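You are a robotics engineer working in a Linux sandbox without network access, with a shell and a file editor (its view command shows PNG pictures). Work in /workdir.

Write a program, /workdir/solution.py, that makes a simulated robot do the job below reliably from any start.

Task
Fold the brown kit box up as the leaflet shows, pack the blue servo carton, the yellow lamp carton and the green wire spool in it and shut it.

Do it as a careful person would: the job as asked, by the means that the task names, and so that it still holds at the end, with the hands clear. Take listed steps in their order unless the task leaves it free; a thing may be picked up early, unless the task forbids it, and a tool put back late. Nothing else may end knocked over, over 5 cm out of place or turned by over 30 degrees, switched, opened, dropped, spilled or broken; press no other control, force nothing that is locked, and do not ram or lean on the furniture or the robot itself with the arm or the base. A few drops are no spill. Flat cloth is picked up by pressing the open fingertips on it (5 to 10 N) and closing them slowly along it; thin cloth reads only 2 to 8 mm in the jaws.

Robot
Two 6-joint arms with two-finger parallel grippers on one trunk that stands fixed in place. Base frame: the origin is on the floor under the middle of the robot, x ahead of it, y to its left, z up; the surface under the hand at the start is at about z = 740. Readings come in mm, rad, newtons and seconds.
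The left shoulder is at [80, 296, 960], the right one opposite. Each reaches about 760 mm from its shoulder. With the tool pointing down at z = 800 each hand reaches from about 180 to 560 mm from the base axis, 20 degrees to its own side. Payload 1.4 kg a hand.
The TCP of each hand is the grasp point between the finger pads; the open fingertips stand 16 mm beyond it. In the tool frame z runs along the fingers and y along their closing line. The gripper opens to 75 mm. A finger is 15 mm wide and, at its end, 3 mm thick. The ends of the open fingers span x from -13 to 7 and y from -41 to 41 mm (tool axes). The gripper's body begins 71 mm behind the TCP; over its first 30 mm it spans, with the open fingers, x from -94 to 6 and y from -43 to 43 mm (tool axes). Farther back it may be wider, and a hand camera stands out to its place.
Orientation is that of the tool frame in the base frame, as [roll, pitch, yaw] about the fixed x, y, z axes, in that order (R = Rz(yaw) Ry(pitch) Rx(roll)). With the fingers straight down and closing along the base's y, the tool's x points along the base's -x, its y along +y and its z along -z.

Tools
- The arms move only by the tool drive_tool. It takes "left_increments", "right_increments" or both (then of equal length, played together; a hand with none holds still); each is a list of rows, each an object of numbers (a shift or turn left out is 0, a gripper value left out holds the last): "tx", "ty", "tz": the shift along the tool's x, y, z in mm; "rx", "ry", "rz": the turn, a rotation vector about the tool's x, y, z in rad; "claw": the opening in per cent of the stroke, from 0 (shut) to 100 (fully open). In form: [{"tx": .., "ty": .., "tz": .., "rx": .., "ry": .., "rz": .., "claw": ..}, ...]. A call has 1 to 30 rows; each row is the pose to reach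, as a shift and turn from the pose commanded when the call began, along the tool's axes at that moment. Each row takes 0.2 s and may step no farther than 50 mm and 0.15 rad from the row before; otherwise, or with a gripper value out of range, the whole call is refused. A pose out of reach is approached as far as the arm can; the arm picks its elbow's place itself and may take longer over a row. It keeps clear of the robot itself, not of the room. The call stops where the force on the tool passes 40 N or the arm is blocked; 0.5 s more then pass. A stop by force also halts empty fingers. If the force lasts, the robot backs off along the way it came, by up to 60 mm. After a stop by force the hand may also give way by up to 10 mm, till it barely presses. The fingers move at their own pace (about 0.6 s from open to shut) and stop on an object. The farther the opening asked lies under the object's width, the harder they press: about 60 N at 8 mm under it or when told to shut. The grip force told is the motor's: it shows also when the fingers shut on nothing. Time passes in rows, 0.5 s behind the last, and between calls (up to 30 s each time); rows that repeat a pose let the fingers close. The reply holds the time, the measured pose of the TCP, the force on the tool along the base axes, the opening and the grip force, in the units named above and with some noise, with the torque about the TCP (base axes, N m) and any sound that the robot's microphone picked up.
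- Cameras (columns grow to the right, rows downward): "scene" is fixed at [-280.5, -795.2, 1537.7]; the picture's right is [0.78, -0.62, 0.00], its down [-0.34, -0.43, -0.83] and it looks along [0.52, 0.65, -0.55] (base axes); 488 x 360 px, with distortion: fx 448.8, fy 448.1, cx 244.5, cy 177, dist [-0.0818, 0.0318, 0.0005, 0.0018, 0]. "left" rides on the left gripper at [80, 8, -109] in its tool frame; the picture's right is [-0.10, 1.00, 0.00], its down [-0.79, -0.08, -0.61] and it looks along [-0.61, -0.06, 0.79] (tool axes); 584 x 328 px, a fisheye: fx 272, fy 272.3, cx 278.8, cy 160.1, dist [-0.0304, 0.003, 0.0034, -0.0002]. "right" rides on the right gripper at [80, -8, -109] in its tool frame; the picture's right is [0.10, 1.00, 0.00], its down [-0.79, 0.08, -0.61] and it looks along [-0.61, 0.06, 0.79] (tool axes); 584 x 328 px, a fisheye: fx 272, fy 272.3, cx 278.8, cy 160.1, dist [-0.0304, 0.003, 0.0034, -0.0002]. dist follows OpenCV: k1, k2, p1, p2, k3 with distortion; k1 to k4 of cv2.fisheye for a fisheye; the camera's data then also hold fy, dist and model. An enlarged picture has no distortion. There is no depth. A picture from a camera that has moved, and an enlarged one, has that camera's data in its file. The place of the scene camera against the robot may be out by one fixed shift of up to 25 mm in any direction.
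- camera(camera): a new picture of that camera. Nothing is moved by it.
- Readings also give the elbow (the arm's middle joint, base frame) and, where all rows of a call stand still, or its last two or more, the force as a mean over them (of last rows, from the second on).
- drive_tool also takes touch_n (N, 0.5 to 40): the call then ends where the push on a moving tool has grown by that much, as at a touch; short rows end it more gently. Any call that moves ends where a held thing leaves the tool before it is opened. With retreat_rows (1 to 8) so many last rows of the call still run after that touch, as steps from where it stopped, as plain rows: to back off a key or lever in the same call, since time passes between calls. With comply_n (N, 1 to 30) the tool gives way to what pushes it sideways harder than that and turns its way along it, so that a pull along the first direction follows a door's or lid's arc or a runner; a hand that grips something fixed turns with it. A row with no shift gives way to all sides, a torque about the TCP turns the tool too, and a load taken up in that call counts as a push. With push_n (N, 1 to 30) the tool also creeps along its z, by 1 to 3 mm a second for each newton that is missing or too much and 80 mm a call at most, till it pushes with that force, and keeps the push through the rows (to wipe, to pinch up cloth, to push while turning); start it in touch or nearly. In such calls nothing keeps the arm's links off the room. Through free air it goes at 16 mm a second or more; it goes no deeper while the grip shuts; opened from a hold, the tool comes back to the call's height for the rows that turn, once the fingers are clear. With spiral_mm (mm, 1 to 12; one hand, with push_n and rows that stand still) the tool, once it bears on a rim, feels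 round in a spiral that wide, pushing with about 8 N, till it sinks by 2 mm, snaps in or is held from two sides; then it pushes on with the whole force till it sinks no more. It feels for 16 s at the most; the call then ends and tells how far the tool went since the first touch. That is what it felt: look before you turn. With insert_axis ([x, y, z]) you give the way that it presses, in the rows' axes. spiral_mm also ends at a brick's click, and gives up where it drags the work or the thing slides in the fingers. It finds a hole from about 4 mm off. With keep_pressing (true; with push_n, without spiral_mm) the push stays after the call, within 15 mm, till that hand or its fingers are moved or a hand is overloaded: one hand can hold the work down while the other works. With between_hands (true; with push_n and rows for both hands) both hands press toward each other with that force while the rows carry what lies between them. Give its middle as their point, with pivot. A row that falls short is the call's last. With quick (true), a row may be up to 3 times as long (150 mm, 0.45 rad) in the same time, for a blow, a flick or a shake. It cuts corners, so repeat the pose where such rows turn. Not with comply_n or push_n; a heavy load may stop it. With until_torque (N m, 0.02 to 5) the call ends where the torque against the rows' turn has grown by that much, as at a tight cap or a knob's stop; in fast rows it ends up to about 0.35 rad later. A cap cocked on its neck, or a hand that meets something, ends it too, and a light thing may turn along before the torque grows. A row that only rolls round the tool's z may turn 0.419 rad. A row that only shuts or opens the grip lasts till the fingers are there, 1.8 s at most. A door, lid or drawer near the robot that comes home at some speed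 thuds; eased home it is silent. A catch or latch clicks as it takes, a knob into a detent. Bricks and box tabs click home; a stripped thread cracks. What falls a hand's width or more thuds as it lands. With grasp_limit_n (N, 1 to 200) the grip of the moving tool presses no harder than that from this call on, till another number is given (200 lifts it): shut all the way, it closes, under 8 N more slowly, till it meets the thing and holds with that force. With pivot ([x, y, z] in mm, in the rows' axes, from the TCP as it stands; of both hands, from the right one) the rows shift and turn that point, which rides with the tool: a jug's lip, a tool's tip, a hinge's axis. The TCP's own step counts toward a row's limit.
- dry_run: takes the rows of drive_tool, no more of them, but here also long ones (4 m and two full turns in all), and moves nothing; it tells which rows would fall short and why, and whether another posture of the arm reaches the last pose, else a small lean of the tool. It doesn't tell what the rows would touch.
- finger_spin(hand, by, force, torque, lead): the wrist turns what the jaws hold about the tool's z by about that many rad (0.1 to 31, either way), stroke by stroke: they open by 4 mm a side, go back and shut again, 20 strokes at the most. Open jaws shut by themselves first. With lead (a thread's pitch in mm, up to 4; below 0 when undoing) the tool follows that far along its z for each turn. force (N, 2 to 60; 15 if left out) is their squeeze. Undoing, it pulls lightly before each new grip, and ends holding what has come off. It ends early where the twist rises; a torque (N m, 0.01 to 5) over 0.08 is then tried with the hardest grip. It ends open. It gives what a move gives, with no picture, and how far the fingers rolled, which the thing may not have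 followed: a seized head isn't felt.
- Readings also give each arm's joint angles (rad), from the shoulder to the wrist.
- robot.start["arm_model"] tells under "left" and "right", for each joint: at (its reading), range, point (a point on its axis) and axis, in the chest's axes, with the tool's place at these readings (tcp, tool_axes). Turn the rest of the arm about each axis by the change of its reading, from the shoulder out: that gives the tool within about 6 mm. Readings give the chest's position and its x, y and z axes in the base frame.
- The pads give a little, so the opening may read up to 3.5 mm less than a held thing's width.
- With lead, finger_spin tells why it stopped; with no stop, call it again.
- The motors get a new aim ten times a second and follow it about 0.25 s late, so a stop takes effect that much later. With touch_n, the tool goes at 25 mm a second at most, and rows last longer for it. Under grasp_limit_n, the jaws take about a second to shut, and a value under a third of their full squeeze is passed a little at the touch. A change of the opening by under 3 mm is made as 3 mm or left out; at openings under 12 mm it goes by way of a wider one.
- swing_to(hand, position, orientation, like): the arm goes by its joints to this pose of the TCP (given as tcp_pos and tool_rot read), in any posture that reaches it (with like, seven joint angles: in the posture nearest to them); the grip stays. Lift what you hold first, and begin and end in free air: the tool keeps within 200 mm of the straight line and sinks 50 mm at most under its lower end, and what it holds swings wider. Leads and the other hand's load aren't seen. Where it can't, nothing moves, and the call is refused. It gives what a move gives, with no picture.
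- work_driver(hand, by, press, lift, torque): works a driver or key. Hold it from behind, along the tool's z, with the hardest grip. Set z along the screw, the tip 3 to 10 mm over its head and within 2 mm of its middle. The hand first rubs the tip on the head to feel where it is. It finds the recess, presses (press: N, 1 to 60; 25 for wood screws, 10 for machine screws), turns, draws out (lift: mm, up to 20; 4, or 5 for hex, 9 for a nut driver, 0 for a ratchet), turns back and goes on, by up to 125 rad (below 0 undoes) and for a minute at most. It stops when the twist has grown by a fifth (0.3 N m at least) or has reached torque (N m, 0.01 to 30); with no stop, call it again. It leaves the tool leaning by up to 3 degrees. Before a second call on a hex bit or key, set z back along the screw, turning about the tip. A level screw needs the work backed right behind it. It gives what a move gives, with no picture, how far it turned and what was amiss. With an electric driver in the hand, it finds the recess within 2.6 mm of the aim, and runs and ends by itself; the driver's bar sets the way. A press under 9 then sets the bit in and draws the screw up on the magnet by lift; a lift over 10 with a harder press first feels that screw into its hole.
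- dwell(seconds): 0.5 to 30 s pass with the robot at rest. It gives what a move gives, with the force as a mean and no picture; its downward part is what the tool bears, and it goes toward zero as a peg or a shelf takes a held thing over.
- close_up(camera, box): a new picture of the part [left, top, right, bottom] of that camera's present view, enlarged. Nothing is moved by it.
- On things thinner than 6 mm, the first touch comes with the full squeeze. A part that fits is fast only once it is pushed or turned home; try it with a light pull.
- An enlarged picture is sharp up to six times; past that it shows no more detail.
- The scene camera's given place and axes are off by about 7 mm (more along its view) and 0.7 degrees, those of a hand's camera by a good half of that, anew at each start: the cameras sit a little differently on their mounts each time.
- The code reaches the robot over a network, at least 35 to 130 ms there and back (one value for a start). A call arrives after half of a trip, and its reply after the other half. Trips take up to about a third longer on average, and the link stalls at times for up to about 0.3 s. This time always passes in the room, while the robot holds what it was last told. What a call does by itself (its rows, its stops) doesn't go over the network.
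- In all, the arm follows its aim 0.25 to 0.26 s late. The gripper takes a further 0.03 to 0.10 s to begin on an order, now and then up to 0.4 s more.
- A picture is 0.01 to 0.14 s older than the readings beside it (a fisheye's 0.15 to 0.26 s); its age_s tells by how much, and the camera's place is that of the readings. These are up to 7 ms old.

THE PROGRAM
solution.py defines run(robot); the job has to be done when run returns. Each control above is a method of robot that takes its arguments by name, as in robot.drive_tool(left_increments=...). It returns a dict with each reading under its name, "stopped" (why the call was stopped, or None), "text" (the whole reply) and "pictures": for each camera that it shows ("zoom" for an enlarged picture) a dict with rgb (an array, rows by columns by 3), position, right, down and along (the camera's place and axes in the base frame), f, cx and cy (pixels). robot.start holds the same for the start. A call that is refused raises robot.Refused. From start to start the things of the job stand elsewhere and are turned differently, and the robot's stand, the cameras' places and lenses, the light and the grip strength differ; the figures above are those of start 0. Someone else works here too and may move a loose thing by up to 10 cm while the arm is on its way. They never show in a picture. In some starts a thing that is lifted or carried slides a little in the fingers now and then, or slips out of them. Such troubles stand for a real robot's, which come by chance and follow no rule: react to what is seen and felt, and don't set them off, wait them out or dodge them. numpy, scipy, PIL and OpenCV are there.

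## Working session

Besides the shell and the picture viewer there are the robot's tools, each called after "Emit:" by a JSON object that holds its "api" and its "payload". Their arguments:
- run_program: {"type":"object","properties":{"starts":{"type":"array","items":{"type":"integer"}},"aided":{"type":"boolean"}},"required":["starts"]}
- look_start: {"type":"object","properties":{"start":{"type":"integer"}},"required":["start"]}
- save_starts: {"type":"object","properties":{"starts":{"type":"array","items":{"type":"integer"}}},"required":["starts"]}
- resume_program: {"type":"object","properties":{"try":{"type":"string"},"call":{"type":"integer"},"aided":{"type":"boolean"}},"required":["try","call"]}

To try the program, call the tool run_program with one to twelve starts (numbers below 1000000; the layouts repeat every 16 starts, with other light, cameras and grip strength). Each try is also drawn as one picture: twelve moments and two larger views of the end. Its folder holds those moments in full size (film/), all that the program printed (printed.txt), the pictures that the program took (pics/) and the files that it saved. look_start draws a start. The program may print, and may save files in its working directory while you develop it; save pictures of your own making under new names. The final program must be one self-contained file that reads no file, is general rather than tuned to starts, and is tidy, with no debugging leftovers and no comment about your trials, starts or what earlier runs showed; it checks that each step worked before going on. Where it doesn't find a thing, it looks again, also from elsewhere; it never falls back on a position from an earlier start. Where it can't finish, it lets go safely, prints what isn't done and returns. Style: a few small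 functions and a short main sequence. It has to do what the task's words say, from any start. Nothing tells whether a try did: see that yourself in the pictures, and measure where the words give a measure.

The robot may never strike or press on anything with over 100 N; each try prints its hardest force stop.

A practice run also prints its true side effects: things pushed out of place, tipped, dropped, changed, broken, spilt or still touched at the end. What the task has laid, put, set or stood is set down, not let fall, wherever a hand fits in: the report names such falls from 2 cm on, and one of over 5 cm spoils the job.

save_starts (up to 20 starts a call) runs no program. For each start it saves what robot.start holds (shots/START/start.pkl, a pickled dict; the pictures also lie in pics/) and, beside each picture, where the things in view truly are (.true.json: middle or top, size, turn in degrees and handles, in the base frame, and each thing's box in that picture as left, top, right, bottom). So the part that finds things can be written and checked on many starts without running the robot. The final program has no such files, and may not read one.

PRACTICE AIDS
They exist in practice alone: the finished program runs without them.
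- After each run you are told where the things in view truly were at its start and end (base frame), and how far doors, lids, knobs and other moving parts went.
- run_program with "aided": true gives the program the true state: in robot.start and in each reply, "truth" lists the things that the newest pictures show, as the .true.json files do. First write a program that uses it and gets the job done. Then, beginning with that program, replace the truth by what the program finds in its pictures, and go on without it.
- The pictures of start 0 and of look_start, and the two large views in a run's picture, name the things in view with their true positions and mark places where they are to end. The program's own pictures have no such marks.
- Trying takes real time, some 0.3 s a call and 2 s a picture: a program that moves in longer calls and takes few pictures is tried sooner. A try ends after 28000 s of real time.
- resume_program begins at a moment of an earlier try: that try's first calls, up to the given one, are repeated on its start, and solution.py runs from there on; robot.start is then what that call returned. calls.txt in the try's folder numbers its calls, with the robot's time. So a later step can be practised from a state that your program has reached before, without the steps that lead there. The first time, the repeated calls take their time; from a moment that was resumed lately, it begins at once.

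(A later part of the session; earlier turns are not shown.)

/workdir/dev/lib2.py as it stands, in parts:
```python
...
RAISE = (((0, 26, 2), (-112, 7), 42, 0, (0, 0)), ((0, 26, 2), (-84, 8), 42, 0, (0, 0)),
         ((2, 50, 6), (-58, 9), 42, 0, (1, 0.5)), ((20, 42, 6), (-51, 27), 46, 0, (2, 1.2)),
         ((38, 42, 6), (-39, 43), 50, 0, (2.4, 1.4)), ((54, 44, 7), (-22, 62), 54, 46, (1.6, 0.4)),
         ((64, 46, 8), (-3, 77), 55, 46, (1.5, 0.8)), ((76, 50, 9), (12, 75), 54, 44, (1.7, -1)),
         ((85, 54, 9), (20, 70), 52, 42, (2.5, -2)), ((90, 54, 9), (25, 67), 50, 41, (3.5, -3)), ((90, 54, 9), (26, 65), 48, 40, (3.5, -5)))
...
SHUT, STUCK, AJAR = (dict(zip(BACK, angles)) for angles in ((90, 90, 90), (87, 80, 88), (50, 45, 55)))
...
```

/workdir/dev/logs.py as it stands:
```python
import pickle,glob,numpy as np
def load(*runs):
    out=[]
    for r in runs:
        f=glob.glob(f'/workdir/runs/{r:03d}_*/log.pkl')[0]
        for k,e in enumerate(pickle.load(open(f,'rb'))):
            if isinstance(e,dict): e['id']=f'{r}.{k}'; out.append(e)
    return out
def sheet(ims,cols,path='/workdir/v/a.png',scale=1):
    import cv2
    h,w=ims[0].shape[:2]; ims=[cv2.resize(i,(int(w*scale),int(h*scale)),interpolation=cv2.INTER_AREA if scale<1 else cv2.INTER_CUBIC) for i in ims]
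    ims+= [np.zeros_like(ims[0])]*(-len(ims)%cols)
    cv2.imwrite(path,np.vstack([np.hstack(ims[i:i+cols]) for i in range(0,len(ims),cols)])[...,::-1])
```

```bash
cd /workdir/runs; awk '/MARK front/{f=1} f' 075_start22/dev.txt | cut -c1-170 | sed -n '1,90p'
```

```text
MARK front 1195.8 (378,-31,157) fw90 wt90 iw90 rs90 rfe90 rbe96 ls90 lfe90 lbe90
PRY lid flap
  plan (378,-31,157) 0.77 right way None
    see89 r t1204 96/3 (378,-27,158)  | true (380,-26,158)  
  along 58.0 lean -6 side 1 tilt 42
     . squeezed w67  
     . tilted w40  lf23
    see90 r t1221 209/7 (381,-31,158) lf22 | true (380,-27,158)  
PRY lid flap
  plan (381,-31,158) 0.77 right way None
    see91 r t1227 102/2 (379,-29,158)  | true (380,-27,158)  
  along 58.0 lean -6 side 1 tilt 42
     . squeezed w65  
     . tilted w27  lf115
    see92 r t1244 158/30 (378,-32,157) lf65 | true (381,-26,158) lf58 
RAISE LID
  plan (378,-32,157) -inf None way [[400.0, 2.0, 167.0]]
SLIDE [21. 34. 10.] right side left 0.96
    see93 l t1262 170/50 (379,-29,158)  | true (381,-26,158) lf58 
     . pinched right side [  8.4 -49.    1.4] [-0.04, -0.03, -1.0] w2  lf58
     . carried w2  lf58
    see94 l t1275 148/18 (396,2,167)  | true (397,5,166) lf58 
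  plan (396,2,167) 0.09 right way None
    see95 l t1281 81/3 (395,2,167)  | true (397,5,166) lf58 
  hold left [-28.8 -28.9   3.5] [0.0, -0.0, -1.0]
    see96 r t1288 91/19 (395,2,167) lf57 | true (397,5,166)  
  work right [[1.0, -0.0, 0.0], [-0.0, -0.85, -0.53], [-29.0, 355.63, 28.63]]
     . [0. 0. 0.] [0. 0. 0.] lag[-0.5 -0.2  0.9] [0. 0. 0.]   
     . [0. 0. 0.] [-0.   0.   0.1] lag[-0.  -0.1  0.8] [-0.1 -0.3  0. ]   
     . [0. 0. 0.] [-0.   0.1  0.3] lag[-0.2  0.1 -0. ] [-0.3 -0.5  0. ]   
     . [-0.  -0.   0.3] [-0.1  0.1  0.3] lag[-0.5  0.6 -0.9] [-0.2 -0.4  0. ]   
     . [ 0.  -0.2  0.5] [-0.1  0.2  0.2] lag[-0.2 -2.2  1.5] [-0.  -0.1 -0. ]   l7 lf72
     . [ 0.  -0.5  0.5] [-0.2 -0.4  0.1] lag[ 0.2  2.7 -3.1] [-0.1  0.3  0.2]   
     . [ 0.  -0.6  0.4] [-0.1  0.2 -0. ] lag[-0.4  1.4 -1.6] [-0.1  0.1  0.1]   
     . [ 0.  -0.6  0.3] [-0.1  0.5 -0.1] lag[-0.8  0.8  0.2] [-0.3 -0.4  0. ]   
     . [-0.  -0.2  1. ] [-0.2  0.8  0. ] lag[ 0.2  0.8 -2.9] [-0.2 -0.4 -0.1]   
     . [-0.  -1.6  2.5] [-0.2  0.6 -0.4] lag[ 0.2  4.5 -8.2] [ 0.2  0.1 -0.2]   
     . [-0.  -1.6  2.5] [-0.3  1.1 -1.3] lag[ 1.3  3.2 -7. ] [0.1 0.  0. ]   
     . [-0.  -3.2  2.5] [-0.2  1.3 -2.1] lag[-0.4  3.5 -4.6] [ 0.6  0.2 -0.3]   
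     . [ 0.  -4.3  1.4] [-0.3  1.9 -2.3] lag[ 0.2  2.8 -0.2] [ 0.6  0.3 -0.3]   
     . [ 0.  -6.  -0.1] [-0.2  2.5 -1.6] lag[-1.   4.7  0.6] [ 0.8  0.4 -0.2]   
     . held   
    see97 r t1327 192/25 (395,0,167) bw-2 l2 rbe94 | true (397,5,166)  | amiss wt
RAISE LID
  plan (395,0,167) -0.13 right way None
    see98 l t1333 88/10 (395,2,166)  | true (397,5,166)  
  hold left [-41.6  -4.7   3.8] [-0.15, 0.08, -0.98]
    see99 r t1340 92/18 (395,3,167)  | true (397,5,166)  
  work right [[1.0, -0.0, 0.0], [-0.0, -0.85, -0.53], [-29.0, 355.68, 26.42]]
     . [0. 0. 0.] [0. 0. 0.] lag[-0.3 -0.3  0.7] [ 0.1  0.  -0. ]   
     . [0. 0. 0.] [-0.  -0.   0.1] lag[-0.8 -0.4  0.4] [ 0.1  0.  -0. ]   
     . [0. 0. 0.] [-0.1 -0.1  0.1] lag[-0.8  0.3  0.8] [ 0.3  0.4 -0.1]   
     . [-0.  -0.   0.3] [-0.2  0.1  0.3] lag[ 0.4  0.4 -0.7] [-0.1  0.1  0.1]   
     . [-0.  -0.2  0.5] [-0.1  0.1  0.2] lag[-0.5 -1.9 -0.5] [0.2 0.3 0.1]   bw7 l8 lf72
     . [-0.  -0.5  0.5] [-0.3 -0.6 -0.2] lag[-0.3  2.8 -2.8] [ 0.6  0.9 -0.1]   
     . [ 0.  -0.6  0.4] [-0.2 -0.  -0.3] lag[-0.1  1.1 -0.7] [ 0.6  0.7 -0.1]   
     . [-0.  -0.6  0.3] [-0.2  0.3 -0.3] lag[-0.6  0.9 -0.1] [ 0.  -0.1  0. ]   
     . [-0.  -0.2  1. ] [-0.2  0.7 -0.1] lag[ 1.4  1.4 -2.6] [-0.3 -1.5 -0.2]   
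     . [-0.  -1.6  2.5] [-0.1  0.8 -0.4] lag[ 1.8  4.  -9.1] [ 0.4  0.8 -0.3]   
     . [-0.  -1.6  2.5] [-0.1  1.  -1.4] lag[ 0.6  3.1 -7. ] [ 0.1  0.5 -0.1]   
     . [-0.  -3.2  2.5] [-0.2  1.1 -2.3] lag[-2.5  4.2 -4.1] [ 0.6  0.9 -0.3]   
     . [-0.  -4.3  1.4] [-0.3  1.9 -2.3] lag[-0.4  2.8 -0.2] [ 0.8  1.1 -0.4]   
     . [-0.  -6.  -0.1] [-0.3  2.5 -1.6] lag[-0.5  4.2 -0.6] [ 1.   1.  -0.4]   
     . held   
    see100 r t1376 157/32 (396,3,167) bw-1 l1 rbe95 lbe85 | true (397,5,166) lbe89 | amiss iw
    see101 r t1386 126/9 (395,2,167)  | true (397,5,166)  
RAISE LID
  plan (395,2,167) -0.29 right way None
    see102 l t1396 222/15 (396,2,166)  | true (397,5,166)  
  hold left [ 43.  -28.6   3.1] [-0.09, 0.15, -0.99]
    see103 r t1403 88/17 (396,2,166)  | true (397,5,166)  
  work right [[1.0, -0.0, 0.0], [-0.0, -0.85, -0.53], [-29.0, 355.68, 27.17]]
     . [0. 0. 0.] [0. 0. 0.] lag[-0.1 -0.3  0.6] [ 0.  0. -0.]   
     . [0. 0. 0.] [-0.  -0.   0.1] lag[-0.1 -0.7 -0. ] [ 0.2 -0.2 -0. ]   
     . [0. 0. 0.] [-0.  -0.2 -0. ] lag[-1.6  0.4  0.6] [ 0.4  0.2 -0. ]   
     . [-0.  -0.   0.3] [-0.2 -0.1  0.1] lag[-0.2  0.4 -1. ] [ 0.5  0.3 -0. ]   
     . [-0.  -0.2  0.5] [-0.2 -0.1 -0. ] lag[ 0.4 -2.   1.4] [ 0.7  0.6 -0.2]   l7 lf73
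     . [ 0.  -0.5  0.5] [-0.2 -0.5 -0. ] lag[ 0.7  0.2 -0.5] [ 0.9  1.  -0.1]   lf67
     . [-0.  -0.6  0.4] [-0.1 -0.5 -0.1] lag[-0.3  1.7 -1.9] [ 0.9  1.  -0.2]   
     . [-0.  -0.6  0.3] [-0.1 -0.1 -0.2] lag[-1.6  1.2 -1.8] [ 0.7  0.8 -0.1]   
     . [ 0.  -0.2  1. ] [-0.3  0.  -0.4] lag[ 1.6  1.9 -2.5] [ 0.4  0.6 -0.1]   
     . [ 0.  -1.6  2.5] [-0.2  0.4 -0.5] lag[ 1.9  4.5 -8.7] [ 0.9  1.  -0.1]   
     . [ 0.  -1.6  2.5] [-0.1  0.8 -1.4] lag[ 0.4  3.7 -6.7] [ 0.8  0.8 -0.1]   
     . [ 0.  -3.2  2.5] [-0.1  1.2 -2.1] lag[-0.3  4.5 -5. ] [ 0.9  1.2 -0. ]   
     . [-0.  -4.3  1.4] [-0.2  2.1 -2.2] lag[-0.1  2.7 -0.5] [ 1.1  1.2 -0.1]   
     . [ 0.  -6.  -0.1] [-0.1  2.6 -1.5] lag[-1.   5.1  0.1] [ 1.4  1.3 -0.1]   
     . held   
    see104 r t1441 157/12 (394,2,167) bw-0 l0 rbe97 | true (397,5,167)  
RAISE LID
  plan (394,2,167) -0.06 right way None
```

```bash
cd /workdir/runs; awk '/MARK packed/{f=1} f' 075_start25/dev.txt | cut -c1-190 | sed -n '1,130p'
```

```text
MARK packed 1600.1 (405,-18,173) fw90 wt90 iw90 bw39 l22 lf61 rs90 rfe90 rbe93 rlw80 ls90 lfe90 lbe95 llw90
SHUT
  plan (405,-18,173) 0.79 right way None
    see124 l t1606 149/14 (405,-19,173) lf63 | true (404,-15,174) rbe89 
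  hold left [ -0.  -77.5  51.5] [-0.18, 0.49, -0.85]
    see125 r t1614 49/0 (404,-19,173)  | true (404,-15,173) rbe89 
  work right [[1.0, -0.0, 0.0], [-0.0, -0.85, -0.53], [1.0, 163.32, 61.04]]
     . [0. 0. 0.] [0. 0. 0.] lag[0.9 0.9 0. ] [-0. -0.  0.] w10  rbe89
     . [ 0.  -1.5 -0.1] [0.1 0.4 0.2] lag[-0.8  2.  -1.2] [0.5 1.1 0.1] w20  bw68 l26 rbe89
     . [ 0.  -2.8 -2.1] [0.1 0.9 0.2] lag[-1.5  0.3  2.2] [ 0.9  1.2 -0.1] w36  bw90 l37 rbe90
     . [ 0.  -3.1 -3.3] [0.1 1.2 0.6] lag[-1.3 -1.9  0.5] [ 0.7  1.2 -0. ] w39  bw91 l41 rbe90
     . [ 0.  -3.1 -3.9] [-0.1  0.7  0.4] lag[-1.9 -3.4 -0.8] [ 0.7  1.3 -0.1] w39  bw91 l41
     . [-0.  -2.6 -4.9] [-0.3 -0.3 -0.3] lag[-2.5 -5.8 -5. ] [ 0.7  1.4 -0.1] w39  bw91 l41
    see126 l t1627 106/3 (403,-10,174) l43 | true (404,-5,174) rbe97 
    see127 l t1641 182/32 (408,11,173) bw50 l28 lf55 rbe90 rlw78 | true (408,15,173) lf62 | amiss lbe
  apart [-12.8 162.8]
    see128 l t1647 114/38 (407,13,173) l27 lf84 | true (408,15,174) lf62 | amiss lf
    see129 l t1658 135/29 (408,13,173) bw46 l25 lf62 | true (408,15,174)  
TWIST right lid wing 158
  plan (408,13,173) -2.34 right way None
    see130 l t1691 102/24 (408,13,173)  | true (408,15,174)  
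  high [-29.4 -26.2  25.5] [-28.2 -28.8   5. ] [[1.0, -0.0, -0.0], [-0.0, -0.94, -0.34], [-0.0, 0.34, -0.94]]
TROUBLE the holding hand came down on something
    see131 r t1706 180/18 (407,11,173)  | true (408,15,174)  
SHUT
  plan (407,11,173) 0.83 right way None
    see132 l t1709 128/15 (408,12,173) llw91 | true (408,15,174)  
  hold left [ -0.8 -77.9  51. ] [-0.09, 0.5, -0.86]
    see133 r t1723 51/3 (408,12,173)  | true (408,15,174)  
  work right [[1.0, -0.0, 0.0], [-0.0, -0.85, -0.53], [1.0, 154.85, 67.87]]
     . [0. 0. 0.] [0. 0. 0.] lag[-0.1  0.5  1.1] [-0.  0.  0.] w9  
     . [ 0.  -1.5 -0.2] [0.  0.3 0.3] lag[ 0.6  1.8 -1.7] [ 0.9  0.6 -0.1] w20  bw72 l26
     . [ 0.  -2.8 -2.1] [0.1 0.7 0.2] lag[-0.5  2.2  0.2] [ 0.7  1.4 -0.2] w36  bw90 l39
     . [ 0.  -3.1 -3.3] [0.1 1.4 0.6] lag[-1.   0.7 -1.6] [ 0.6  1.  -0.2] w39  bw90 l41
     . [ 0.  -3.1 -3.9] [0.  1.3 0.3] lag[-1.2 -1.4 -2.8] [ 0.3  0.9 -0.3] w39  bw91 l41 rbe91
     . [ 0.  -2.6 -4.9] [-0.2  0.5 -0.5] lag[-1.7 -4.  -7.3] [ 0.7  1.1 -0.4] w39  bw91 l41 rbe96
    see134 l t1736 109/5 (407,21,174) l43 | true (408,25,174) rbe97 
    see135 l t1745 173/24 (410,39,173) bw52 l28 rlw76 | true (409,42,174)  
  apart [ -5.4 158.6]
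    see136 l t1751 126/32 (411,40,173) bw53 l27 lf58 | true (409,42,174)  
    see137 l t1762 139/39 (409,39,173) bw48 l23 lf62 | true (409,42,174)  | amiss l
    see138 r t1779 194/20 (411,36,173) l22 | true (409,42,174) rlw79 
TWIST right lid wing 158
  plan (411,36,173) -3.08 right way None
    see139 l t1821 122/15 (409,39,173)  | true (409,42,174) rlw79 
  hold left [-26.8 -34.6   3.1] [0.24, 0.42, -0.88]
  SAYS 1832.4 right hand out of reach, approached as far as the arm can: row 6 (row 6: the arm would meet the other arm; short by 18.0 mm and 0.052 rad)
  SAYS 1833.4 right hand out of reach, approached as far as the arm can: row 1 (row 1: the arm would meet the other arm; short by 13.0 mm and 0.035 rad)
  ASTRAY right [23.2 34.  29.7 -6.6  5.2  0.5] True
TROUBLE it found no way there; nothing moved
  SAYS 1834.8 left hand out of reach, approached as far as the arm can: row 1 (row 1: the arm would meet the other arm; short by 21.0 mm and 0.035 rad)
  SAYS 1836.2 left hand out of reach, approached as far as the arm can: row 1 (row 1: the arm would meet the other arm; short by 25.0 mm and 0.017 rad)
  ASTRAY left [-25.3 -26.3 -48.7   5.   -2.3  -4.7] True
    see140 l t1843 45/130 (407,38,173) rbe94 rlw93 | true (401,58,181) rbe89 rlw79 | amiss fw wt l rs ls
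  ASTRAY right [ 14.  -21.7  -7.4   7.3   2.4   1.1] True
    see141 l t1854 67/130 (409,39,174) rbe93 rlw86 | true (401,58,181) rbe89 rlw79 | amiss fw wt rs ls lbe
    see142 r t1869 65/95 (408,42,174) bw59 l15 rbe94 rlw69 | true (401,58,181) bw44 l22 rbe89 rlw79 | amiss wt ls lbe llw
    see143 r t1873 46/50 (409,44,175) bw59 l18 rlw72 | true (401,58,181) bw44 l22 rlw79 | amiss wt ls
    see144 l t1891 94/133 (407,43,176) l26 lf72 rlw84 lbe105 llw80 | true (401,58,181) l22 lf62 rlw79 lbe96 llw89 | amiss fw wt rs llw
    see145 l t1896 72/107 (410,41,176) bw52 l19 lf77 rbe93 lbe107 | true (401,58,181) bw44 lf62 rbe89 rlw79 lbe96 | amiss wt rs
TROUBLE the box cannot be made out
    see146 r t1903 34/54 (408,42,175) bw52 l16 | true (401,58,181) bw44 l22 | amiss l
    see147 r t1919 39/77 (412,43,174) l25 rbe93 rlw68 lbe101 | true (401,58,181) rbe89 rlw79 lbe96 | amiss wt rs ls
    see148 l t1933 48/122 (407,41,174) rbe93 rlw89 lbe102 | true (401,58,181) bw44 rbe89 rlw79 lbe96 | amiss fw wt rs ls lbe
    see149 l t1938 73/149 (409,40,176) bw61 l10 rbe94 | true (401,58,181) bw44 l22 rbe89 lbe96 | amiss fw wt bw lf rs llw
    see150 r t1954 35/73 (407,40,173) rbe99 rlw89 | true (401,58,181) rbe89 rlw79 | amiss b wt bw ls lbe
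    see151 r t1958 84/97 (408,42,175) bw62 l12 rbe95 lbe109 llw94 | true (401,58,181) bw44 l22 rbe89 rlw79 lbe96 llw88 | amiss wt rs ls
TROUBLE the box cannot be made out
    see152 l t1964 170/37 (400,53,181) bw43 | true (401,58,181) rlw79 
SHUT
  plan (400,53,181) 0.9 right way None
    see153 l t1969 148/22 (400,53,181) rlw82 | true (401,58,181)  
  hold left [  7.4 -78.   50.6] [0.0, 0.5, -0.87]
    see154 r t1982 53/2 (400,53,181)  | true (401,58,181)  
  work right [[1.0, -0.0, 0.0], [-0.0, -0.85, -0.53], [1.0, 159.03, 64.67]]
     . [0. 0. 0.] [0. 0. 0.] lag[-0.9  0.1  0.1] [ 0.  0. -0.] w10  
     . [-0.  -1.5 -0.2] [-0.1 -0.  -0. ] lag[-0.8  2.3  0.1] [ 0.2  0.4 -0.1] w20  bw70
     . [-0.  -2.8 -2.1] [-0.1  0.6  0.2] lag[-1.   0.7  1.9] [ 0.3  0.6 -0.3] w36  bw90 l37
     . [-0.  -3.1 -3.3] [-0.1  1.   0.6] lag[-1.2 -0.7  0.3] [ 0.3  0.6 -0.4] w39  bw91 l41
     . [-0.  -3.1 -3.9] [-0.2  0.8  0.5] lag[-1.5 -2.4 -1.2] [ 0.3  0.7 -0.5] w39  bw91 l41
     . [-0.  -2.6 -4.9] [-0.4  0.1 -0. ] lag[-1.8 -5.1 -5. ] [ 0.2  0.8 -0.3] w39  bw91 l41 rbe94
     . [-0.  -2.6 -4.9] [-0.8 -1.7 -1.6] lag[-2.1 -4.8 -5.1] [-0.   1.2 -0.4] w39  bw91 l41 rbe96
    see155 l t1995 114/8 (400,67,182) l43 | true (401,72,182) rbe97 
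    see156 l t2007 53/104 (391,80,186) bw46 l37 lf55 | true (386,99,187) l24 lf62 | amiss wt bw rbe rlw llw
  apart [0. 0.]
    see157 l t2013 29/59 (395,64,187) bw93 l86 lf88 | true (386,99,187) bw48 l24 lf62 rlw76 | amiss wt l
  apart [0. 0.]
    see158 l t2020 35/49 (388,76,187) bw94 l85 lf88 | true (386,99,187) bw48 l24 lf62 rlw76 
  apart [0. 0.]
    see159 l t2027 25/49 (395,63,187) bw96 l83 lf88 | true (386,99,187) bw48 l24 lf62 rlw76 | amiss wt
  apart [0. 0.]
    see160 l t2034 133/63 (387,97,187) bw46 lf56 | true (386,99,187) l24 lf62 rlw76 | amiss lf rlw
  apart [71.4 95.2]
    see161 l t2040 93/47 (387,97,187) bw11 l48 | true (386,99,187) bw48 l24 lf62 rlw76 | amiss bw llw
    see162 l t2053 187/88 (387,97,187) bw8 l56 lf70 llw102 | true (386,99,187) bw47 l24 lf62 rlw76 llw88 | amiss bw llw
    see163 r t2067 104/14 (380,95,187) l27 lf63 | true (386,99,187) rlw76 | amiss wt
TWIST right lid wing 158
  plan (380,95,187) -inf None way None
  plan (380,95,187) -inf None way None
TROUBLE the work is out of reach
TROUBLE shutting the lid
MARK end 2098.7 (380,95,187) fw90 wt90 iw90 bw52 l27 lf63 rs90 rfe90 rbe90 rlw80 ls90 lfe90 lbe96 llw89
```

```bash
cd /workdir/runs; awk '/MARK raised/{f=1} /MARK packed/{f=0} f' 075_start25/dev.txt | grep -v "^item" | cut -c1-150 | head -64; for f in 07[45]_start*/dev.txt; do echo $f $(grep -E "^MARK (wings|packed)" $f | grep -oE " (rlw|llw|lf|rs|ls)[0-9]+" | tr -d '\n') / $(grep -B1 -m1 "RAISE LID" $f | head -1 | grep -oE "( lf[0-9]+|\| true)" | tr -d '\n') $(grep -c "PRY lid flap" $f) $(grep -c "RAISE LID" $f) $(grep -c "^SHUT" $f); done
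```

```text
MARK raised 1142.9 (424,-131,6) fw90 wt90 iw90 bw43 l21 lf32 rs90 rfe90 rbe88 ls90 lfe90 lbe94
TWIST right lid wing 154
  plan (424,-131,6) -inf None way [[443.0, 50.0, 45.0]]
SLIDE [ 19. 181.  39.] left side right 0.96
    see84 r t1184 154/38 (422,-132,6)  | true (423,-128,6)  
     . pinched left side [11.  14.2  0.4] [0.05, -0.03, -1.0] w2  
     . carried w2  
    see85 r t1197 65/69 (441,44,44)  | true (437,44,44)  | amiss b ls llw
    see86 r t1202 182/45 (438,40,44)  | true (437,44,44)  | amiss lf
  plan (438,40,44) -0.19 left way None
    see87 r t1208 109/8 (438,39,44)  | true (437,44,44)  
  hold right [-30.4  -9.1   3.8] [0.34, -0.0, -0.94]
    see88 l t1216 109/18 (432,44,43)  | true (437,44,44)  
  work left [[-0.83, 0.24, 0.51], [-0.56, -0.35, -0.75], [121.95, 159.02, 125.23]]
     . pinched [26.4 -3.8 -0. ] [-0.6 -0.8  0. ] [23.2 -4.6  1.8] w2  
     . held w2  bw40 lf16 rlw152
    see89 l t1246 150/50 (435,40,44) lf26 | true (437,44,44) rlw152 | amiss iw
TWIST left lid wing 154
  plan (435,40,44) -inf None way [[428.0, -29.0, 135.0]]
SLIDE [ -4. -35.  46.] left side right 0.97
    see90 r t1282 139/17 (436,41,44) rbe88 | true (437,44,44) rlw152 
     . pinched left side [ 10.7 -17.3  -2.5] [0.04, 0.0, -1.0] w2  rlw152
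     . carried w2  rlw152
    see91 r t1296 78/5 (434,5,90)  | true (434,9,90) rlw152 
SLIDE [ -6. -34.  45.] right side left 0.95
    see92 l t1306 117/5 (433,5,90)  | true (434,9,90)  
     . pinched right side [ 10.1 -22.6   3.5] [-0.05, -0.06, -1.0] w2  
     . carried w2  
    see93 l t1319 66/6 (423,-23,134)  | true (424,-17,135)  
  plan (423,-23,134) 0.04 right way None
    see94 l t1326 175/27 (424,-20,134)  | true (424,-17,135)  
  hold left [ 54.2 -29.    3.4] [-0.17, 0.29, -0.94]
    see95 r t1333 103/26 (422,-20,135)  | true (424,-16,135)  | amiss iw
  work right [[0.85, 0.24, 0.47], [0.53, -0.38, -0.76], [-122.0, 163.54, 124.08]]
     . pinched [27.   2.8 -0. ] [-0.5  0.8  0. ] [26.6  2.1 -3.6] w2  
     . held w2  lf12 llw151
    see96 r t1362 123/67 (422,-21,135) lf27 | true (423,-16,135) lf24 llw151 | amiss b wt
TWIST lid flap 126
  plan (422,-21,135) -inf None way [[441.0, -24.0, 108.0]]
SLIDE [ 19.  -4. -27.] right side left 0.96
    see97 l t1386 111/12 (424,-20,134)  | true (423,-16,135) lf24 llw151 
     . pinched right side [  9.4 -25.    6.2] [-0.04, 0.02, -1.0] w2  bw42 l20 lf24 llw151
     . carried w2  bw42 l20 lf24 llw151
    see98 l t1399 74/8 (442,-20,107)  | true (441,-15,107) lf24 llw151 
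  plan (442,-20,107) 0.5 left way None
    see99 r t1411 89/4 (441,-19,107)  | true (441,-15,107) lf24 llw151 
  hold right [-4.2 11.4  3.8] [0.15, -0.09, -0.98]
    see100 l t1421 52/17 (440,-17,107)  | true (441,-15,107) llw151 
  work left [[0.65, -0.02, -0.76], [-0.76, -0.01, -0.65], [44.45, 189.96, 193.33]]
     . pinched [ 15.6 -31.6  -0. ] [-0.6  0.8  0. ] [ 13.5 -29.4  -1.2] w2  llw151
  SAYS 1428.7 left hand out of reach, approached as far as the arm can: row 15 (row 15: joint 4 at its end (1 is at the shoulder); short by 4.0 mm and
     . held w2  lf115 rlw80 llw151
  ASTRAY left [-8.3  5.9 -1.6  6.   5.9 -4.7] True
    see101 l t1443 226/52 (442,-19,107) lf61 rlw82 | true (441,-15,108) llw151 | amiss iw
MARK wings 1445.9 (442,-19,107) fw90 wt90 iw90 bw39 l24 lf61 rs90 rfe90 rbe87 rlw82 ls90 lfe90 lbe94 llw88
  plan (442,-19,107) -inf None way [[410.0, -20.0, 175.0]]
SLIDE [-16.  -1.  34.] right side left 0.96
    see102 l t1461 121/4 (441,-18,107)  | true (441,-15,108) llw151 
     . pinched right side [ 10.  -18.6   6. ] [-0.04, 0.02, -1.0] w2  rlw80 llw151
     . carried w2  rlw80 llw151
    see103 l t1473 92/34 (420,-15,141)  | true (421,-10,141) llw151 | amiss b
SLIDE [-10.  -5.  34.] right side left 0.96
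    see104 l t1482 157/59 (421,-13,141)  | true (421,-10,141) rlw80 llw151 | amiss rbe rlw
     . pinched right side [ 10.6 -55.3   3.8] [-0.05, 0.02, -1.0] w2  rlw80 llw151
074_start10/dev.txt lf59 rs90 rlw89 ls90 llw89 lf59 rs90 rlw90 ls90 llw89 / lf37| true 2 1 1
074_start14/dev.txt lf57 rs90 rlw90 ls90 llw88 lf57 rs90 rlw89 ls90 llw86 / lf38| true 2 1 1
074_start17/dev.txt lf57 rs90 rlw91 ls90 llw88 lf57 rs90 rlw91 ls90 llw90 / lf33| true lf66 2 1 1
074_start18/dev.txt / 0 0 0
074_start19/dev.txt / 0 0 0
074_start20/dev.txt / 0 0 0
074_start23/dev.txt lf60 rs90 rlw86 ls90 llw89 lf60 rs90 rlw88 ls90 llw91 / lf32| true lf66 2 3 1
074_start25/dev.txt lf48 rs90 rlw89 ls90 llw90 lf48 rs90 rlw85 ls90 llw91 / lf54| true 2 1 1
074_start27/dev.txt lf57 rs90 rlw88 ls90 llw89 lf56 rs90 rlw90 ls90 llw88 / lf31| true 2 1 1
074_start28/dev.txt lf54 rs90 rlw90 ls90 llw89 lf55 rs90 rlw90 ls90 llw90 / lf32| true lf56 2 1 1
074_start30/dev.txt lf57 rs90 rlw91 ls90 llw92 lf57 rs90 rlw91 ls90 llw90 / lf32| true lf69 4 1 1
074_start8/dev.txt lf56 rs90 rlw89 ls90 llw91 lf56 rs90 rlw92 ls90 llw90 / lf35| true 2 1 1
075_start12/dev.txt lf64 rs90 rlw90 ls90 llw90 lf64 rs90 rlw90 ls90 llw92 / lf27| true 2 1 1
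075_start13/dev.txt lf64 rs90 rlw85 ls90 llw89 lf62 rs90 rlw87 ls90 llw89 / lf39| true 4 1 1
075_start16/dev.txt lf67 rs90 rlw87 ls90 llw90 lf67 rs90 rlw89 ls90 llw90 / lf32| true lf60 2 1 1
075_start18/dev.txt / 0 0 0
075_start19/dev.txt lf67 rs90 rlw87 ls90 llw90 lf67 rs90 rlw91 ls90 llw92 / lf32| true lf65 2 1 1
075_start20/dev.txt lf61 rs90 rlw88 ls90 llw88 lf60 rs90 rlw88 ls90 llw91 / lf27| true 1 1 1
075_start21/dev.txt lf58 rs90 rlw89 ls90 llw93 lf58 rs90 rlw89 ls90 llw88 / lf53| true 2 1 1
075_start22/dev.txt / lf65| true lf58 2 4 0
075_start25/dev.txt lf61 rs90 rlw82 ls90 llw88 lf61 rs90 rlw80 ls90 llw90 / lf32| true lf68 3 1 3
075_start31/dev.txt lf63 rs90 rlw90 ls90 llw89 lf63 rs90 rlw90 ls90 llw90 / lf45| true 3 1 1
```

```bash
cd /workdir/dev; cat an60.py | head -30; for f in ../runs/07[45]_start*/dev.txt; do awk '/^PRY/{n=$2" "$3} /along/{t=$NF; l=$4} /tilted/{if(n=="inner wall") printf "%s/%s:%s,%s ", t,l,$3,$4}' $f | cut -c1-200; echo; done
```

```text
import re,glob,collections
rows=[]
for f in sorted(glob.glob('/workdir/runs/07[1-4]_start*/dev.txt')):
    L=open(f).read().split('\n')
    for i,l in enumerate(L):
        m=re.match(r'  along (\S+) lean (\S+) side (\S+) tilt (\S+)',l)
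        if not m: continue
        name=[x for x in L[:i] if x.startswith('PRY')][-1][4:]
        nxt=[]
        for x in L[i+1:i+8]:
            if x.startswith(('PRY','TURN','PUSH','MARK','RAISE')): break
            nxt.append(x)
        t=[x for x in nxt if '. tilted' in x]; stop=any('SAYS' in x and 'stopped' in x for x in nxt)
        key={'right side':'rs','left side':'ls','inner wall':'(?:wt|iw)','lid flap':'(?:lf|l)'}[name]
        a=sum(float(v) for v in re.findall(r'\b'+key+r'(-?\d+)',t[0])) if t else -1
        rows.append((name.split()[-1],round(abs(float(m[1]))),abs(int(m[2])),int(m[4]),a,stop,f.split('/')[-2]))
g=collections.defaultdict(list)
for r in rows: g[r[0],r[2]].append(r)
for k in sorted(g):
    v=g[k]; print(k,len(v),'ok',sum(r[4]>20 for r in v),'stops',sum(r[5] for r in v),'runs',len({r[6] for r in v}), sorted({(r[6][:3]+r[6][9:],sum(q[4]>20 for q in v if q[6]==r[6]),sum(1 for q in v if q[6]==r[6])) for r in v}) if k[1]>=24 else '')
42/0:w43,wt7 35/-12:w58,wt39 35/-12:w54,wt48 42/-24:w47,wt59 

42/12:w54,wt14 42/12:w50,wt54 

42/-18:w53,wt16 35/-12:w52,wt49 42/-24:w45,wt58 


42/-18:w45,wt11 42/-18:w49,wt43 42/-12:w45,wt55 


35/6:w24,wt6 35/6:w48,wt32 35/0:w48,wt38 21/0:w58,wt34 21/0:w56,wt35 28/0:w52,wt39 28/0:w48,wt35 28/0:w51,wt40 28/0:w50,wt38 42/6:w46,wt48 

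42/-18:w53,wt38 35/-12:w53,wt48 35/-12:w49,wt53 

28/12:w49,wt5 42/6:w42,wt7 42/0:w47,wt32 42/0:w43,wt44 42/0:w45,wt52 

42/0:w42,wt6 42/-6:w47,wt37 42/-6:w49,wt55 

42/-12:w46,wt12 42/-12:w48,wt45 42/-6:w45,wt56 

42/12:w48,wt35 42/18:w46,wt51 

42/0:w55,wt39 42/0:w51,wt48 42/0:w45,wt55 

42/-6:w38,wt15 42/0:w41,wt50 42/0:w48,wt66 

42/0:w37,wt6 42/0:w49,wt31 42/-12:w46,wt42 42/-6:w44,wt51 

21/12:w56,wt17 21/6:w48,wt15 21/6:w59,wt20 21/6:w60,wt21 21/6:w59,wt21 21/6:w63,wt24 21/6:w59,wt23 21/6:w59,wt24 21/12:w61,wt25 28/6:w57,wt32 21/6:w59,wt28 21/12:w61,wt30 21/12:w59,wt30 21/6:w62,wt27 

42/-18:w47,wt0 42/-18:w50,wt13 42/-18:w51,wt48 42/-12:w49,wt64 

42/18:w39,wt13 42/18:w51,wt53 

42/-6:w40,wt12 42/0:w42,wt36 42/0:w43,wt41 

42/-6:w48,wt12 42/-12:w53,wt53 

42/12:w56,wt41 42/12:w48,wt46 42/12:w49,wt63 

42/0:w42,wt8 42/6:w43,wt10 42/0:w52,wt44 42/-6:w51,wt60 
```

```bash
cd /workdir/runs; for f in 07[45]_start*/dev.txt; do awk '/^SHUT/{f=1;n=0} f&&/lag/{a=b;b=$0} f&&/see/{n++; if(n==3){print FILENAME; print b; print $0; f=0}}' $f | cut -c1-130; done; grep -h "pressed" 07[45]_start*/dev.txt | cut -c1-100;  awk '/^SHUT/{f=1} f' 075_start19/dev.txt | cut -c1-150
```

```text
074_start10/dev.txt
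     . [ 0.  -2.6 -4.9] [-0.2  2.   1.1] lag[-2.1  0.   0.1] [ 0.6  0.7 -0.3] w39  bw90 l57
    see132 l t1606 110/3 (406,-20,175) l59 | true (408,-18,175)  
074_start14/dev.txt
     . [ 0.  -2.6 -4.9] [-0.2  2.5  1. ] lag[-0.8  0.1 -1. ] [ 0.7  0.8 -0.4] w39  wt95 iw84 bw90 l58 rlw89 lbe92
    see141 l t1703 111/5 (405,-15,174) l58 | true (406,-5,175) wt95 iw84 
074_start17/dev.txt
     . [-0.  -2.6 -4.9] [-0.4  0.   0.6] lag[-1.8 -1.4  1.2] [0.3 1.3 0.1] w39  bw91 l56
    see144 l t1648 104/4 (404,-11,175) l56 | true (405,-6,175)  
074_start23/dev.txt
     . [-0.  -2.6 -4.9] [-0.2  1.4  1.2] lag[-1.2 -0.8  0.1] [ 0.3  0.1 -0.7] w39  wt81 iw98 bw91 l57 rbe94 lbe96
    see161 l t1913 113/4 (406,-19,174) l58 | true (408,-14,174) wt81 iw98 rbe94 
074_start25/dev.txt
     . [ 0.  -2.6 -4.9] [-0.4  1.5  1.2] lag[-2.6 -0.9  0.4] [ 1.3  1.7 -0.3] w39  bw91 l59 rbe96
    see138 l t1675 115/2 (405,-18,174) l60 | true (405,-13,175)  
074_start27/dev.txt
     . [-0.  -2.6 -4.9] [-0.1  1.7  1. ] lag[-1.   0.1 -0.6] [-0.1  0.3 -0.1] w36  wt92 iw87 bw91 l59 rbe95 lbe92
    see164 l t1949 121/2 (404,-19,175) l61 | true (405,-15,174) rbe95 
074_start28/dev.txt
     . [ 0.  -2.6 -4.9] [-0.3  0.6  1. ] lag[-1.5 -2.5  0.4] [ 1.   1.1 -0.6] w39  wt81 iw98 bw91 l55 rbe96
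    see136 l t1627 100/17 (406,-14,175) l54 | true (409,-12,175) wt81 iw98 rbe96 
074_start30/dev.txt
     . [ 0.  -2.6 -4.9] [-0.2  0.7  0.6] lag[-0.6 -1.1 -0.7] [ 0.6  1.4 -0.2] w39  bw91 l55 rbe93 lbe93
    see167 l t1971 109/10 (407,-18,175) l56 | true (407,-8,175) rbe93 lbe93 
074_start8/dev.txt
     . [-0.  -2.6 -4.9] [-0.4  1.5  1.4] lag[-2.  -0.3  1.1] [ 0.3  0.2 -0.2] w39  bw91 l58 rlw89
    see193 l t2501 74/27 (392,-16,177) l112 | true (392,-15,177) l59 | amiss ls
075_start12/dev.txt
     . [ 0.  -2.6 -4.9] [-0.6 -0.9  0.6] lag[-2.2 -3.5  2.4] [ 0.6  1.6 -0.1] w39  bw91 l55
    see148 l t1832 101/14 (396,-41,182)  | true (401,-39,182)  
075_start13/dev.txt

    see166 l t1908 128/32 (403,-3,170)  | true (407,-3,170)  | amiss rbe
075_start16/dev.txt
     . [-0.  -2.6 -4.9] [-0.4  2.1  0.8] lag[-1.6  0.8 -0.7] [ 0.2  0.9 -0.4] w39  wt94 iw85 bw90 l56
    see129 l t1593 108/5 (403,-18,174) l57 | true (406,-17,174) wt94 iw85 
075_start19/dev.txt
     . [-0.  -2.6 -4.9] [-0.3  0.2  0.4] lag[-1.2 -1.9 -0.3] [0.  0.9 0.1] w39  wt94 iw85 bw91 l55 rbe94 rlw88
    see140 l t1763 112/3 (405,-15,175) l57 | true (408,-7,176) wt94 iw85 
075_start20/dev.txt
     . [ 0.  -2.6 -4.9] [-1.1 -0.   0.2] lag[-2.3 -0.1  1.8] [ 1.4  1.2 -0.2] w36  bw91 l63
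    see147 l t1776 92/2 (400,-27,177) l64 | true (404,-21,177)  
075_start21/dev.txt
     . [ 0.  -2.6 -4.9] [-0.3  1.6  1.3] lag[-1.6 -1.4  1.1] [-0.2 -0.9  0.1] w39  wt83 iw96 bw91 l62 rbe93
    see143 l t1820 78/13 (408,-19,174) l63 | true (412,-17,175) wt83 iw96 
075_start25/dev.txt
     . [-0.  -2.6 -4.9] [-0.3 -0.3 -0.3] lag[-2.5 -5.8 -5. ] [ 0.7  1.4 -0.1] w39  bw91 l41
    see126 l t1627 106/3 (403,-10,174) l43 | true (404,-5,174) rbe97 
075_start25/dev.txt
     . [ 0.  -2.6 -4.9] [-0.2  0.5 -0.5] lag[-1.7 -4.  -7.3] [ 0.7  1.1 -0.4] w39  bw91 l41 rbe96
    see134 l t1736 109/5 (407,21,174) l43 | true (408,25,174) rbe97 
075_start25/dev.txt
     . [-0.  -2.6 -4.9] [-0.8 -1.7 -1.6] lag[-2.1 -4.8 -5.1] [-0.   1.2 -0.4] w39  bw91 l41 rbe96
    see155 l t1995 114/8 (400,67,182) l43 | true (401,72,182) rbe97 
075_start31/dev.txt
     . [ 0.  -2.6 -4.9] [-0.2  1.8  1.2] lag[-2.5 -0.3 -0.1] [ 0.9  0.5 -0.2] w39  bw90 l56 rbe90
    see126 l t1558 118/3 (408,-18,174) l57 | true (410,-16,175)  
     . pressed True   bw87 l94 lf86 rbe89
     . pressed True   wt95 iw84 bw87 l94 lf86 rbe89 rlw89 lbe89
     . pressed True   bw88 l94 lf86 rbe90 lbe89
     . pressed True   wt81 iw98 bw87 l93 lf87 rbe89 lbe89
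     . pressed True   bw87 l90 lf24 rbe89
     . pressed True   wt92 iw87 bw87 l93 lf86 rbe89 lbe89
     . pressed True   wt81 iw98 bw87 l94 lf86 rbe89
     . pressed True   bw87 l93 lf86 rbe89 lbe89
     . pressed True   l94 lf86 rbe89 rlw89 lbe90
     . pressed True   bw87 l94 lf86 rbe89 lbe89
     . pressed True   bw87 l94 lf86 rbe89
     . pressed True   wt94 iw85 bw87 l93 lf86 rbe89
     . pressed True   wt94 iw85 bw87 l94 lf86 rbe89 rlw88 lbe89
     . pressed True   bw87 l93 lf87 rbe89
     . pressed True   wt83 iw96 bw88 l94 lf86 rbe89
     . pressed True   bw87 l93 lf86 rbe89
SHUT
  plan (407,-13,175) 0.79 right way None
    see138 l t1742 136/21 (403,-14,175)  | true (408,-8,176) wt94 iw85 rlw85 
  hold left [ -0.  -79.   52.1] [-0.26, 0.47, -0.84]
    see139 r t1750 46/0 (403,-15,175)  | true (408,-8,176) wt94 iw85 rlw85 
  work right [[1.0, -0.0, 0.0], [-0.0, -0.85, -0.53], [1.0, 164.59, 59.84]]
     . [0. 0. 0.] [0. 0. 0.] lag[-0.8  0.4 -0.3] [ 0.1  0.  -0. ] w10  wt94 iw85 rbe94 rlw85
     . [-0.  -1.5 -0.1] [-0.1  0.  -0. ] lag[-1.6  1.3 -0.7] [0.1 0.7 0.2] w20  wt94 iw85 bw66 rbe94 rlw85
     . [-0.  -2.8 -2.1] [-0.2  0.3 -0. ] lag[-0.9 -0.2  2.5] [0.1 0.9 0.1] w36  wt94 iw85 bw91 l35 rbe94 rlw85
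     . [-0.  -3.1 -3.3] [-0.2  0.6  0.4] lag[-0.9 -0.6  1.4] [0.1 0.9 0.1] w38  wt94 iw85 bw91 l43 rbe94 rlw86
     . [-0.  -3.1 -3.9] [-0.2  0.6  0.6] lag[-1.1 -1.9  0.7] [0.1 1.  0.1] w38  wt94 iw85 bw91 l45 rbe94 rlw86
     . [-0.  -2.6 -4.9] [-0.3  0.2  0.4] lag[-1.2 -1.9 -0.3] [0.  0.9 0.1] w39  wt94 iw85 bw91 l55 rbe94 rlw88
    see140 l t1763 112/3 (405,-15,175) l57 | true (408,-7,176) wt94 iw85 
     . [0. 0. 0.] [0. 0. 0.] lag[0.6 0.2 1. ] [-0.2 -1.1 -1.9] w46  wt94 iw85 l60 rbe94 rlw88
     . [ 0.  0. -1.] [ 0.1 -0.   0.2] lag[-1.2  0.9  2.3] [-0.3 -1.3 -2.2] w43  wt94 iw85 l62 rbe94 rlw88
     . [-0.   1.4 -1.7] [ 0.1 -0.   0.6] lag[-3.4  0.1  1.9] [-0.3 -2.2 -3.3] w40  wt94 iw85 l66 lf79 rbe94 rlw88
     . [-0.   3.  -2.3] [-0.  -0.1  0.7] lag[-3.9  0.2  3.9] [ 0.2 -4.  -3.7] w34  wt94 iw85 l68 lf94 rbe94 rlw88
     . [-0.   4.9 -3. ] [-0.1 -0.3  1.2] lag[-3.5 -2.4  3. ] [ 0.5 -4.8 -3.6] w29  wt94 iw85 l71 lf111 rbe94 rlw88
     . [-0.   5.  -2.5] [-0.1 -1.   1.9] lag[-3.  -3.9 -1.9] [ 0.3 -5.8 -4.3] w29  wt94 iw85 l74 lf111 rbe94 rlw88
     . [-0.   4.7 -1.8] [-0.3 -1.6  1.8] lag[-1.6 -5.1 -4.6] [ 0.5 -5.  -5.9] w29  wt94 iw85 bw87 l81 lf108 rbe94 rlw88
     . [-0.   4.7 -1.8] [-0.3 -2.3  1.6] lag[-1.7 -5.4 -3.2] [ 0.7 -4.1 -7.3] w29  wt94 iw85 bw87 l82 lf106 rbe94 rlw88
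     . [0. 0. 0.] [0. 0. 0.] lag[0.3 0.4 0.2] [-1.1  1.2  0. ] w36  wt94 iw85 bw86 l83 lf92 rbe90 rlw88 lbe90
     . [0. 0. 0.] [0. 0. 0.] lag[-0.5 -0.3 -0.7] [-1.3  1.6  0. ]   wt94 iw85 bw86 l83 lf92 rbe90 rlw88 lbe90
     . [ 0.  0. -1.] [-0.1  0.  -0.1] lag[-2.4  2.3  1.5] [-1.5  2.8 -1.6]   wt94 iw85 bw87 l86 lf91 rbe89 rlw88 lbe89
     . [ 0.   0.  -1.5] [-0.2  0.2 -0.1] lag[-2.6  3.4  3.8] [-0.8  3.4 -2.6]   wt94 iw85 bw87 l94 lf86 rbe89 rlw88 lbe89
     . pressed True   wt94 iw85 bw87 l94 lf86 rbe89 rlw88 lbe89
    see141 l t1793 106/14 (406,-12,175) bw85 l95 lf90 | true (408,-8,176) wt94 iw85 lf85 rbe89 lbe89 
  apart [97.6 54.4]
DONE fw89 wt94 iw85 bw88 l94 lf85 rs90 rfe90 rbe89 rlw88 ls90 lfe90 lbe89 llw89
MARK end 1803.0 (406,-12,175) fw90 wt90 iw90 bw85 l95 lf90 rs89 rfe90 rbe96 rlw90 ls90 lfe90 lbe94 llw91
```

```bash
cd /workdir/dev; cat vw.py; cat t54.py | head -20; awk '/^SHUT/{f=1} f' ../runs/075_start13/dev.txt | cut -c1-150 | head -30; grep -c "not where it was" ../runs/07[45]_start*/dev.txt | grep -v ":0"
```

```text
from fake import *
from logs import sheet
import glob
globals().update({k:v for k,v in vars(S).items() if not k.startswith('__') and k!='print'})
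def entries(run):
    L=pickle.load(open(glob.glob(f'/workdir/runs/{run}/log.pkl')[0],'rb'))
    for k,e in enumerate(L): e['pic']['rgb']=cv2.imdecode(e['pic']['rgb'],1); e['id']=f'{run}.{k}'
    return L
def view_of(e,camera=None): return View(e['pic'],e['pose']@e['mount'] if camera is None else camera,np.vstack(e['balls']),e['grey'])
def draw(v,box,camera=None,tag='',s=1):
    v=copy(v); v.camera=v.camera if camera is None else camera; im=v.picture['rgb'].copy(); im[v.clear==0]=im[v.clear==0]*.6+(40,0,0); im=cv2.resize(im,None,fx=s,fy=s,interpolation=cv2.INTER_CUBIC)
    _,p,a,size,card,J=visible_edges(v,box); o=edge_offsets(v,p,a,size,card,2+0*size)
    for u,ok,c in zip(v.pixels(p),abs(o)<1.2*edge_noise(size,card),card): cv2.circle(im,tuple(int(t) for t in (u+.5)*s),1,((0,255,255) if c else (0,255,0)) if ok else (255,0,0),-1)
    cv2.putText(im,tag,(5,20),0,.6,(255,255,0),2); return im
if __name__=='__main__':
    ims=[]
    for a in sys.argv[1:]:
        run,ks=a.split(':'); L=entries(run)
        for k in ks.split(','):
            e=L[int(k)]; f=e['fit']; ims.append(draw(view_of(e),Box(*(f[:2] if f else e['true'])),f[2] if f else None,e['id']))
    sheet(ims,min(2,len(ims)),scale=1.2)
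from top import *
import time
class R(Fake):
    def dwell(s,**k): return s.start
rig=load_state(R(8),'072_start8/end.pkl')
print(where(rig.box.pose),show(rig.box),where(rig.edge),where(rig.things['leaflet'].pose@inv(LEAFLET_LEAN)))
class Stop(Exception): pass
def tp(rig,work,hold,panel):
    st=np.array(STATIONS[panel]); offs=rig.random.normal(0,(45,70,20),(600,3))*np.linspace(0,2,600)[:,None]
    free,over=room_at(rig,st+offs); print('free',(free>14).sum(),'here',room_at(rig,place_of(rig.box)))
    stages=work.stages_for(rig.box); ims=[drig(rig,'now')]
    for n in np.flatnonzero(free>14)[:60]:
        pose=level(*(st+offs[n]),TABLE_Z)
        moved=[s._replace(box=s.box.at(pose),pose=pose@inv(rig.box.pose)@s.pose) for s in stages]
        p=share_out(rig,moved,work,hold,-3)
        print((st+offs[n]).round(),free[n].round(),round(p.merit,2),way_to(rig,st+offs[n]) is not None if p.hand else '',end=' | ')
    im=drig(rig,'station'); dbox(im,rig.box.at(level(*st,740)),(0,0,255)); cv2.imwrite('/workdir/v/a.png',cv2.resize(np.hstack([ims[0],im]),None,fx=1.5,fy=1.5))
    raise Stop
S.take_places=tp
try: S.twist(rig,'left lid wing',154)
SHUT
  plan (406,-11,175) -0.3 right way [[410.0, 2.0, 170.0]]
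SLIDE [ 4. 13. -4.] right side right 0.97
    see164 r t1881 75/17 (405,-11,175)  | true (408,-13,174)  
     . pinched right side [  8.6 -23.4  -1.7] [-0.04, 0.0, -1.0] w2  
     . carried w2  
    see165 r t1893 71/7 (407,-0,170)  | true (407,-3,170)  
  plan (407,-0,170) 0.07 right way None
    see166 l t1908 128/32 (403,-3,170)  | true (407,-3,170)  | amiss rbe
  hold left [ -0.4 -76.6  52.4] [-0.18, 0.49, -0.85]
    see167 r t1919 50/4 (403,-1,170)  | true (407,-3,170)  
  work right [[0.98, -0.15, -0.09], [-0.17, -0.84, -0.52], [-3.13, 163.81, 61.62]]
     . [0. 0. 0.] [0. 0. 0.] lag[-0.5  0.3  0.2] [0. 0. 0.] w10  rlw87
     . [ 0.  -1.5 -0.1] [-0.   0.2  0.1] lag[-0.7  1.2 -0.8] [ 0.6  1.  -0.1] w20  bw66 l27 rlw87
     . [ 0.  -2.8 -2.1] [-0.   0.5  0.1] lag[-0.9  1.6  0.3] [ 0.6  1.4 -0.1] w36  bw90 l36 rlw87
     . [ 0.  -3.1 -3.3] [0.  1.2 0.6] lag[-0.7  2.3 -0.7] [ 0.5  1.3 -0.2] w39  bw90 l43 rlw87
     . [ 0.  -3.1 -3.9] [0.  1.9 0.9] lag[-0.9  1.8 -0.7] [ 0.5  1.4 -0.2] w39  bw90 l48 rlw87
     . [ 0.  -2.6 -4.9] [-0.   2.3  1.1] lag[-0.7  1.3 -1.4] [ 0.  1. -0.] w39  bw90 l55 rlw87
    see168 l t1931 112/3 (403,-4,170) l56 | true (407,-3,170)  
     . [0. 0. 0.] [0. 0. 0.] lag[-0.6 -0.   0.5] [ 0.4 -1.  -1.4] w46  l59 rlw87
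     . [ 0.  0. -1.] [-0.  -0.   0.1] lag[-1.8  0.7  0.8] [ 0.1 -0.6 -2.2] w46  l62 rlw87
     . [-0.   1.4 -1.7] [-0.1  0.   0.1] lag[-2.5 -0.8  2.7] [ 1.2 -0.6 -4.4] w42  l67 lf73 rlw87
     . [-0.   3.3 -2.5] [-0.2 -0.2  0.6] lag[-2.3 -0.8  3.1] [ 2.1 -0.9 -4.2] w35  l70 lf88 rlw87
     . [-0.   5.4 -3.2] [-0.2 -0.5  1.2] lag[-1.6 -0.6  1.9] [ 2.1 -1.8 -4.4] w29  l72 lf111
     . [-0.   5.6 -2.7] [-0.2 -0.7  1.5] lag[-1.3 -2.   0.6] [ 2.2 -1.8 -4.5] w29  l77 lf112
     . [-0.   5.3 -1.9] [-0.2 -1.2  1.7] lag[-1.5 -4.4 -4. ] [ 2.9 -0.2 -8.8] w29  bw86 l83 lf108 rbe90
     . [-0.   5.3 -1.9] [-0.3 -1.8  1.4] lag[-0.6 -3.3 -3.6] [ 3.  -0.  -9.1] w29  bw86 l83 lf108 rbe89
     . [0. 0. 0.] [0. 0. 0.] lag[-2.2 -0.6  1.7] [-0.8  1.  -0.3] w35  bw86 l83 lf92 rbe89
     . [0. 0. 0.] [-0.1 -0.2  0.3] lag[-0.   0.7 -0.6] [-1.3  1.6 -0.4]   bw86 l83 lf92 rbe89
     . [ 0.  0. -1.] [-0.1 -0.1  0.1] lag[-0.1 -0.2  1. ] [ 0.5  2.4 -1.7]   bw87 l86 lf91 rbe89
../runs/074_start20/dev.txt:1
```

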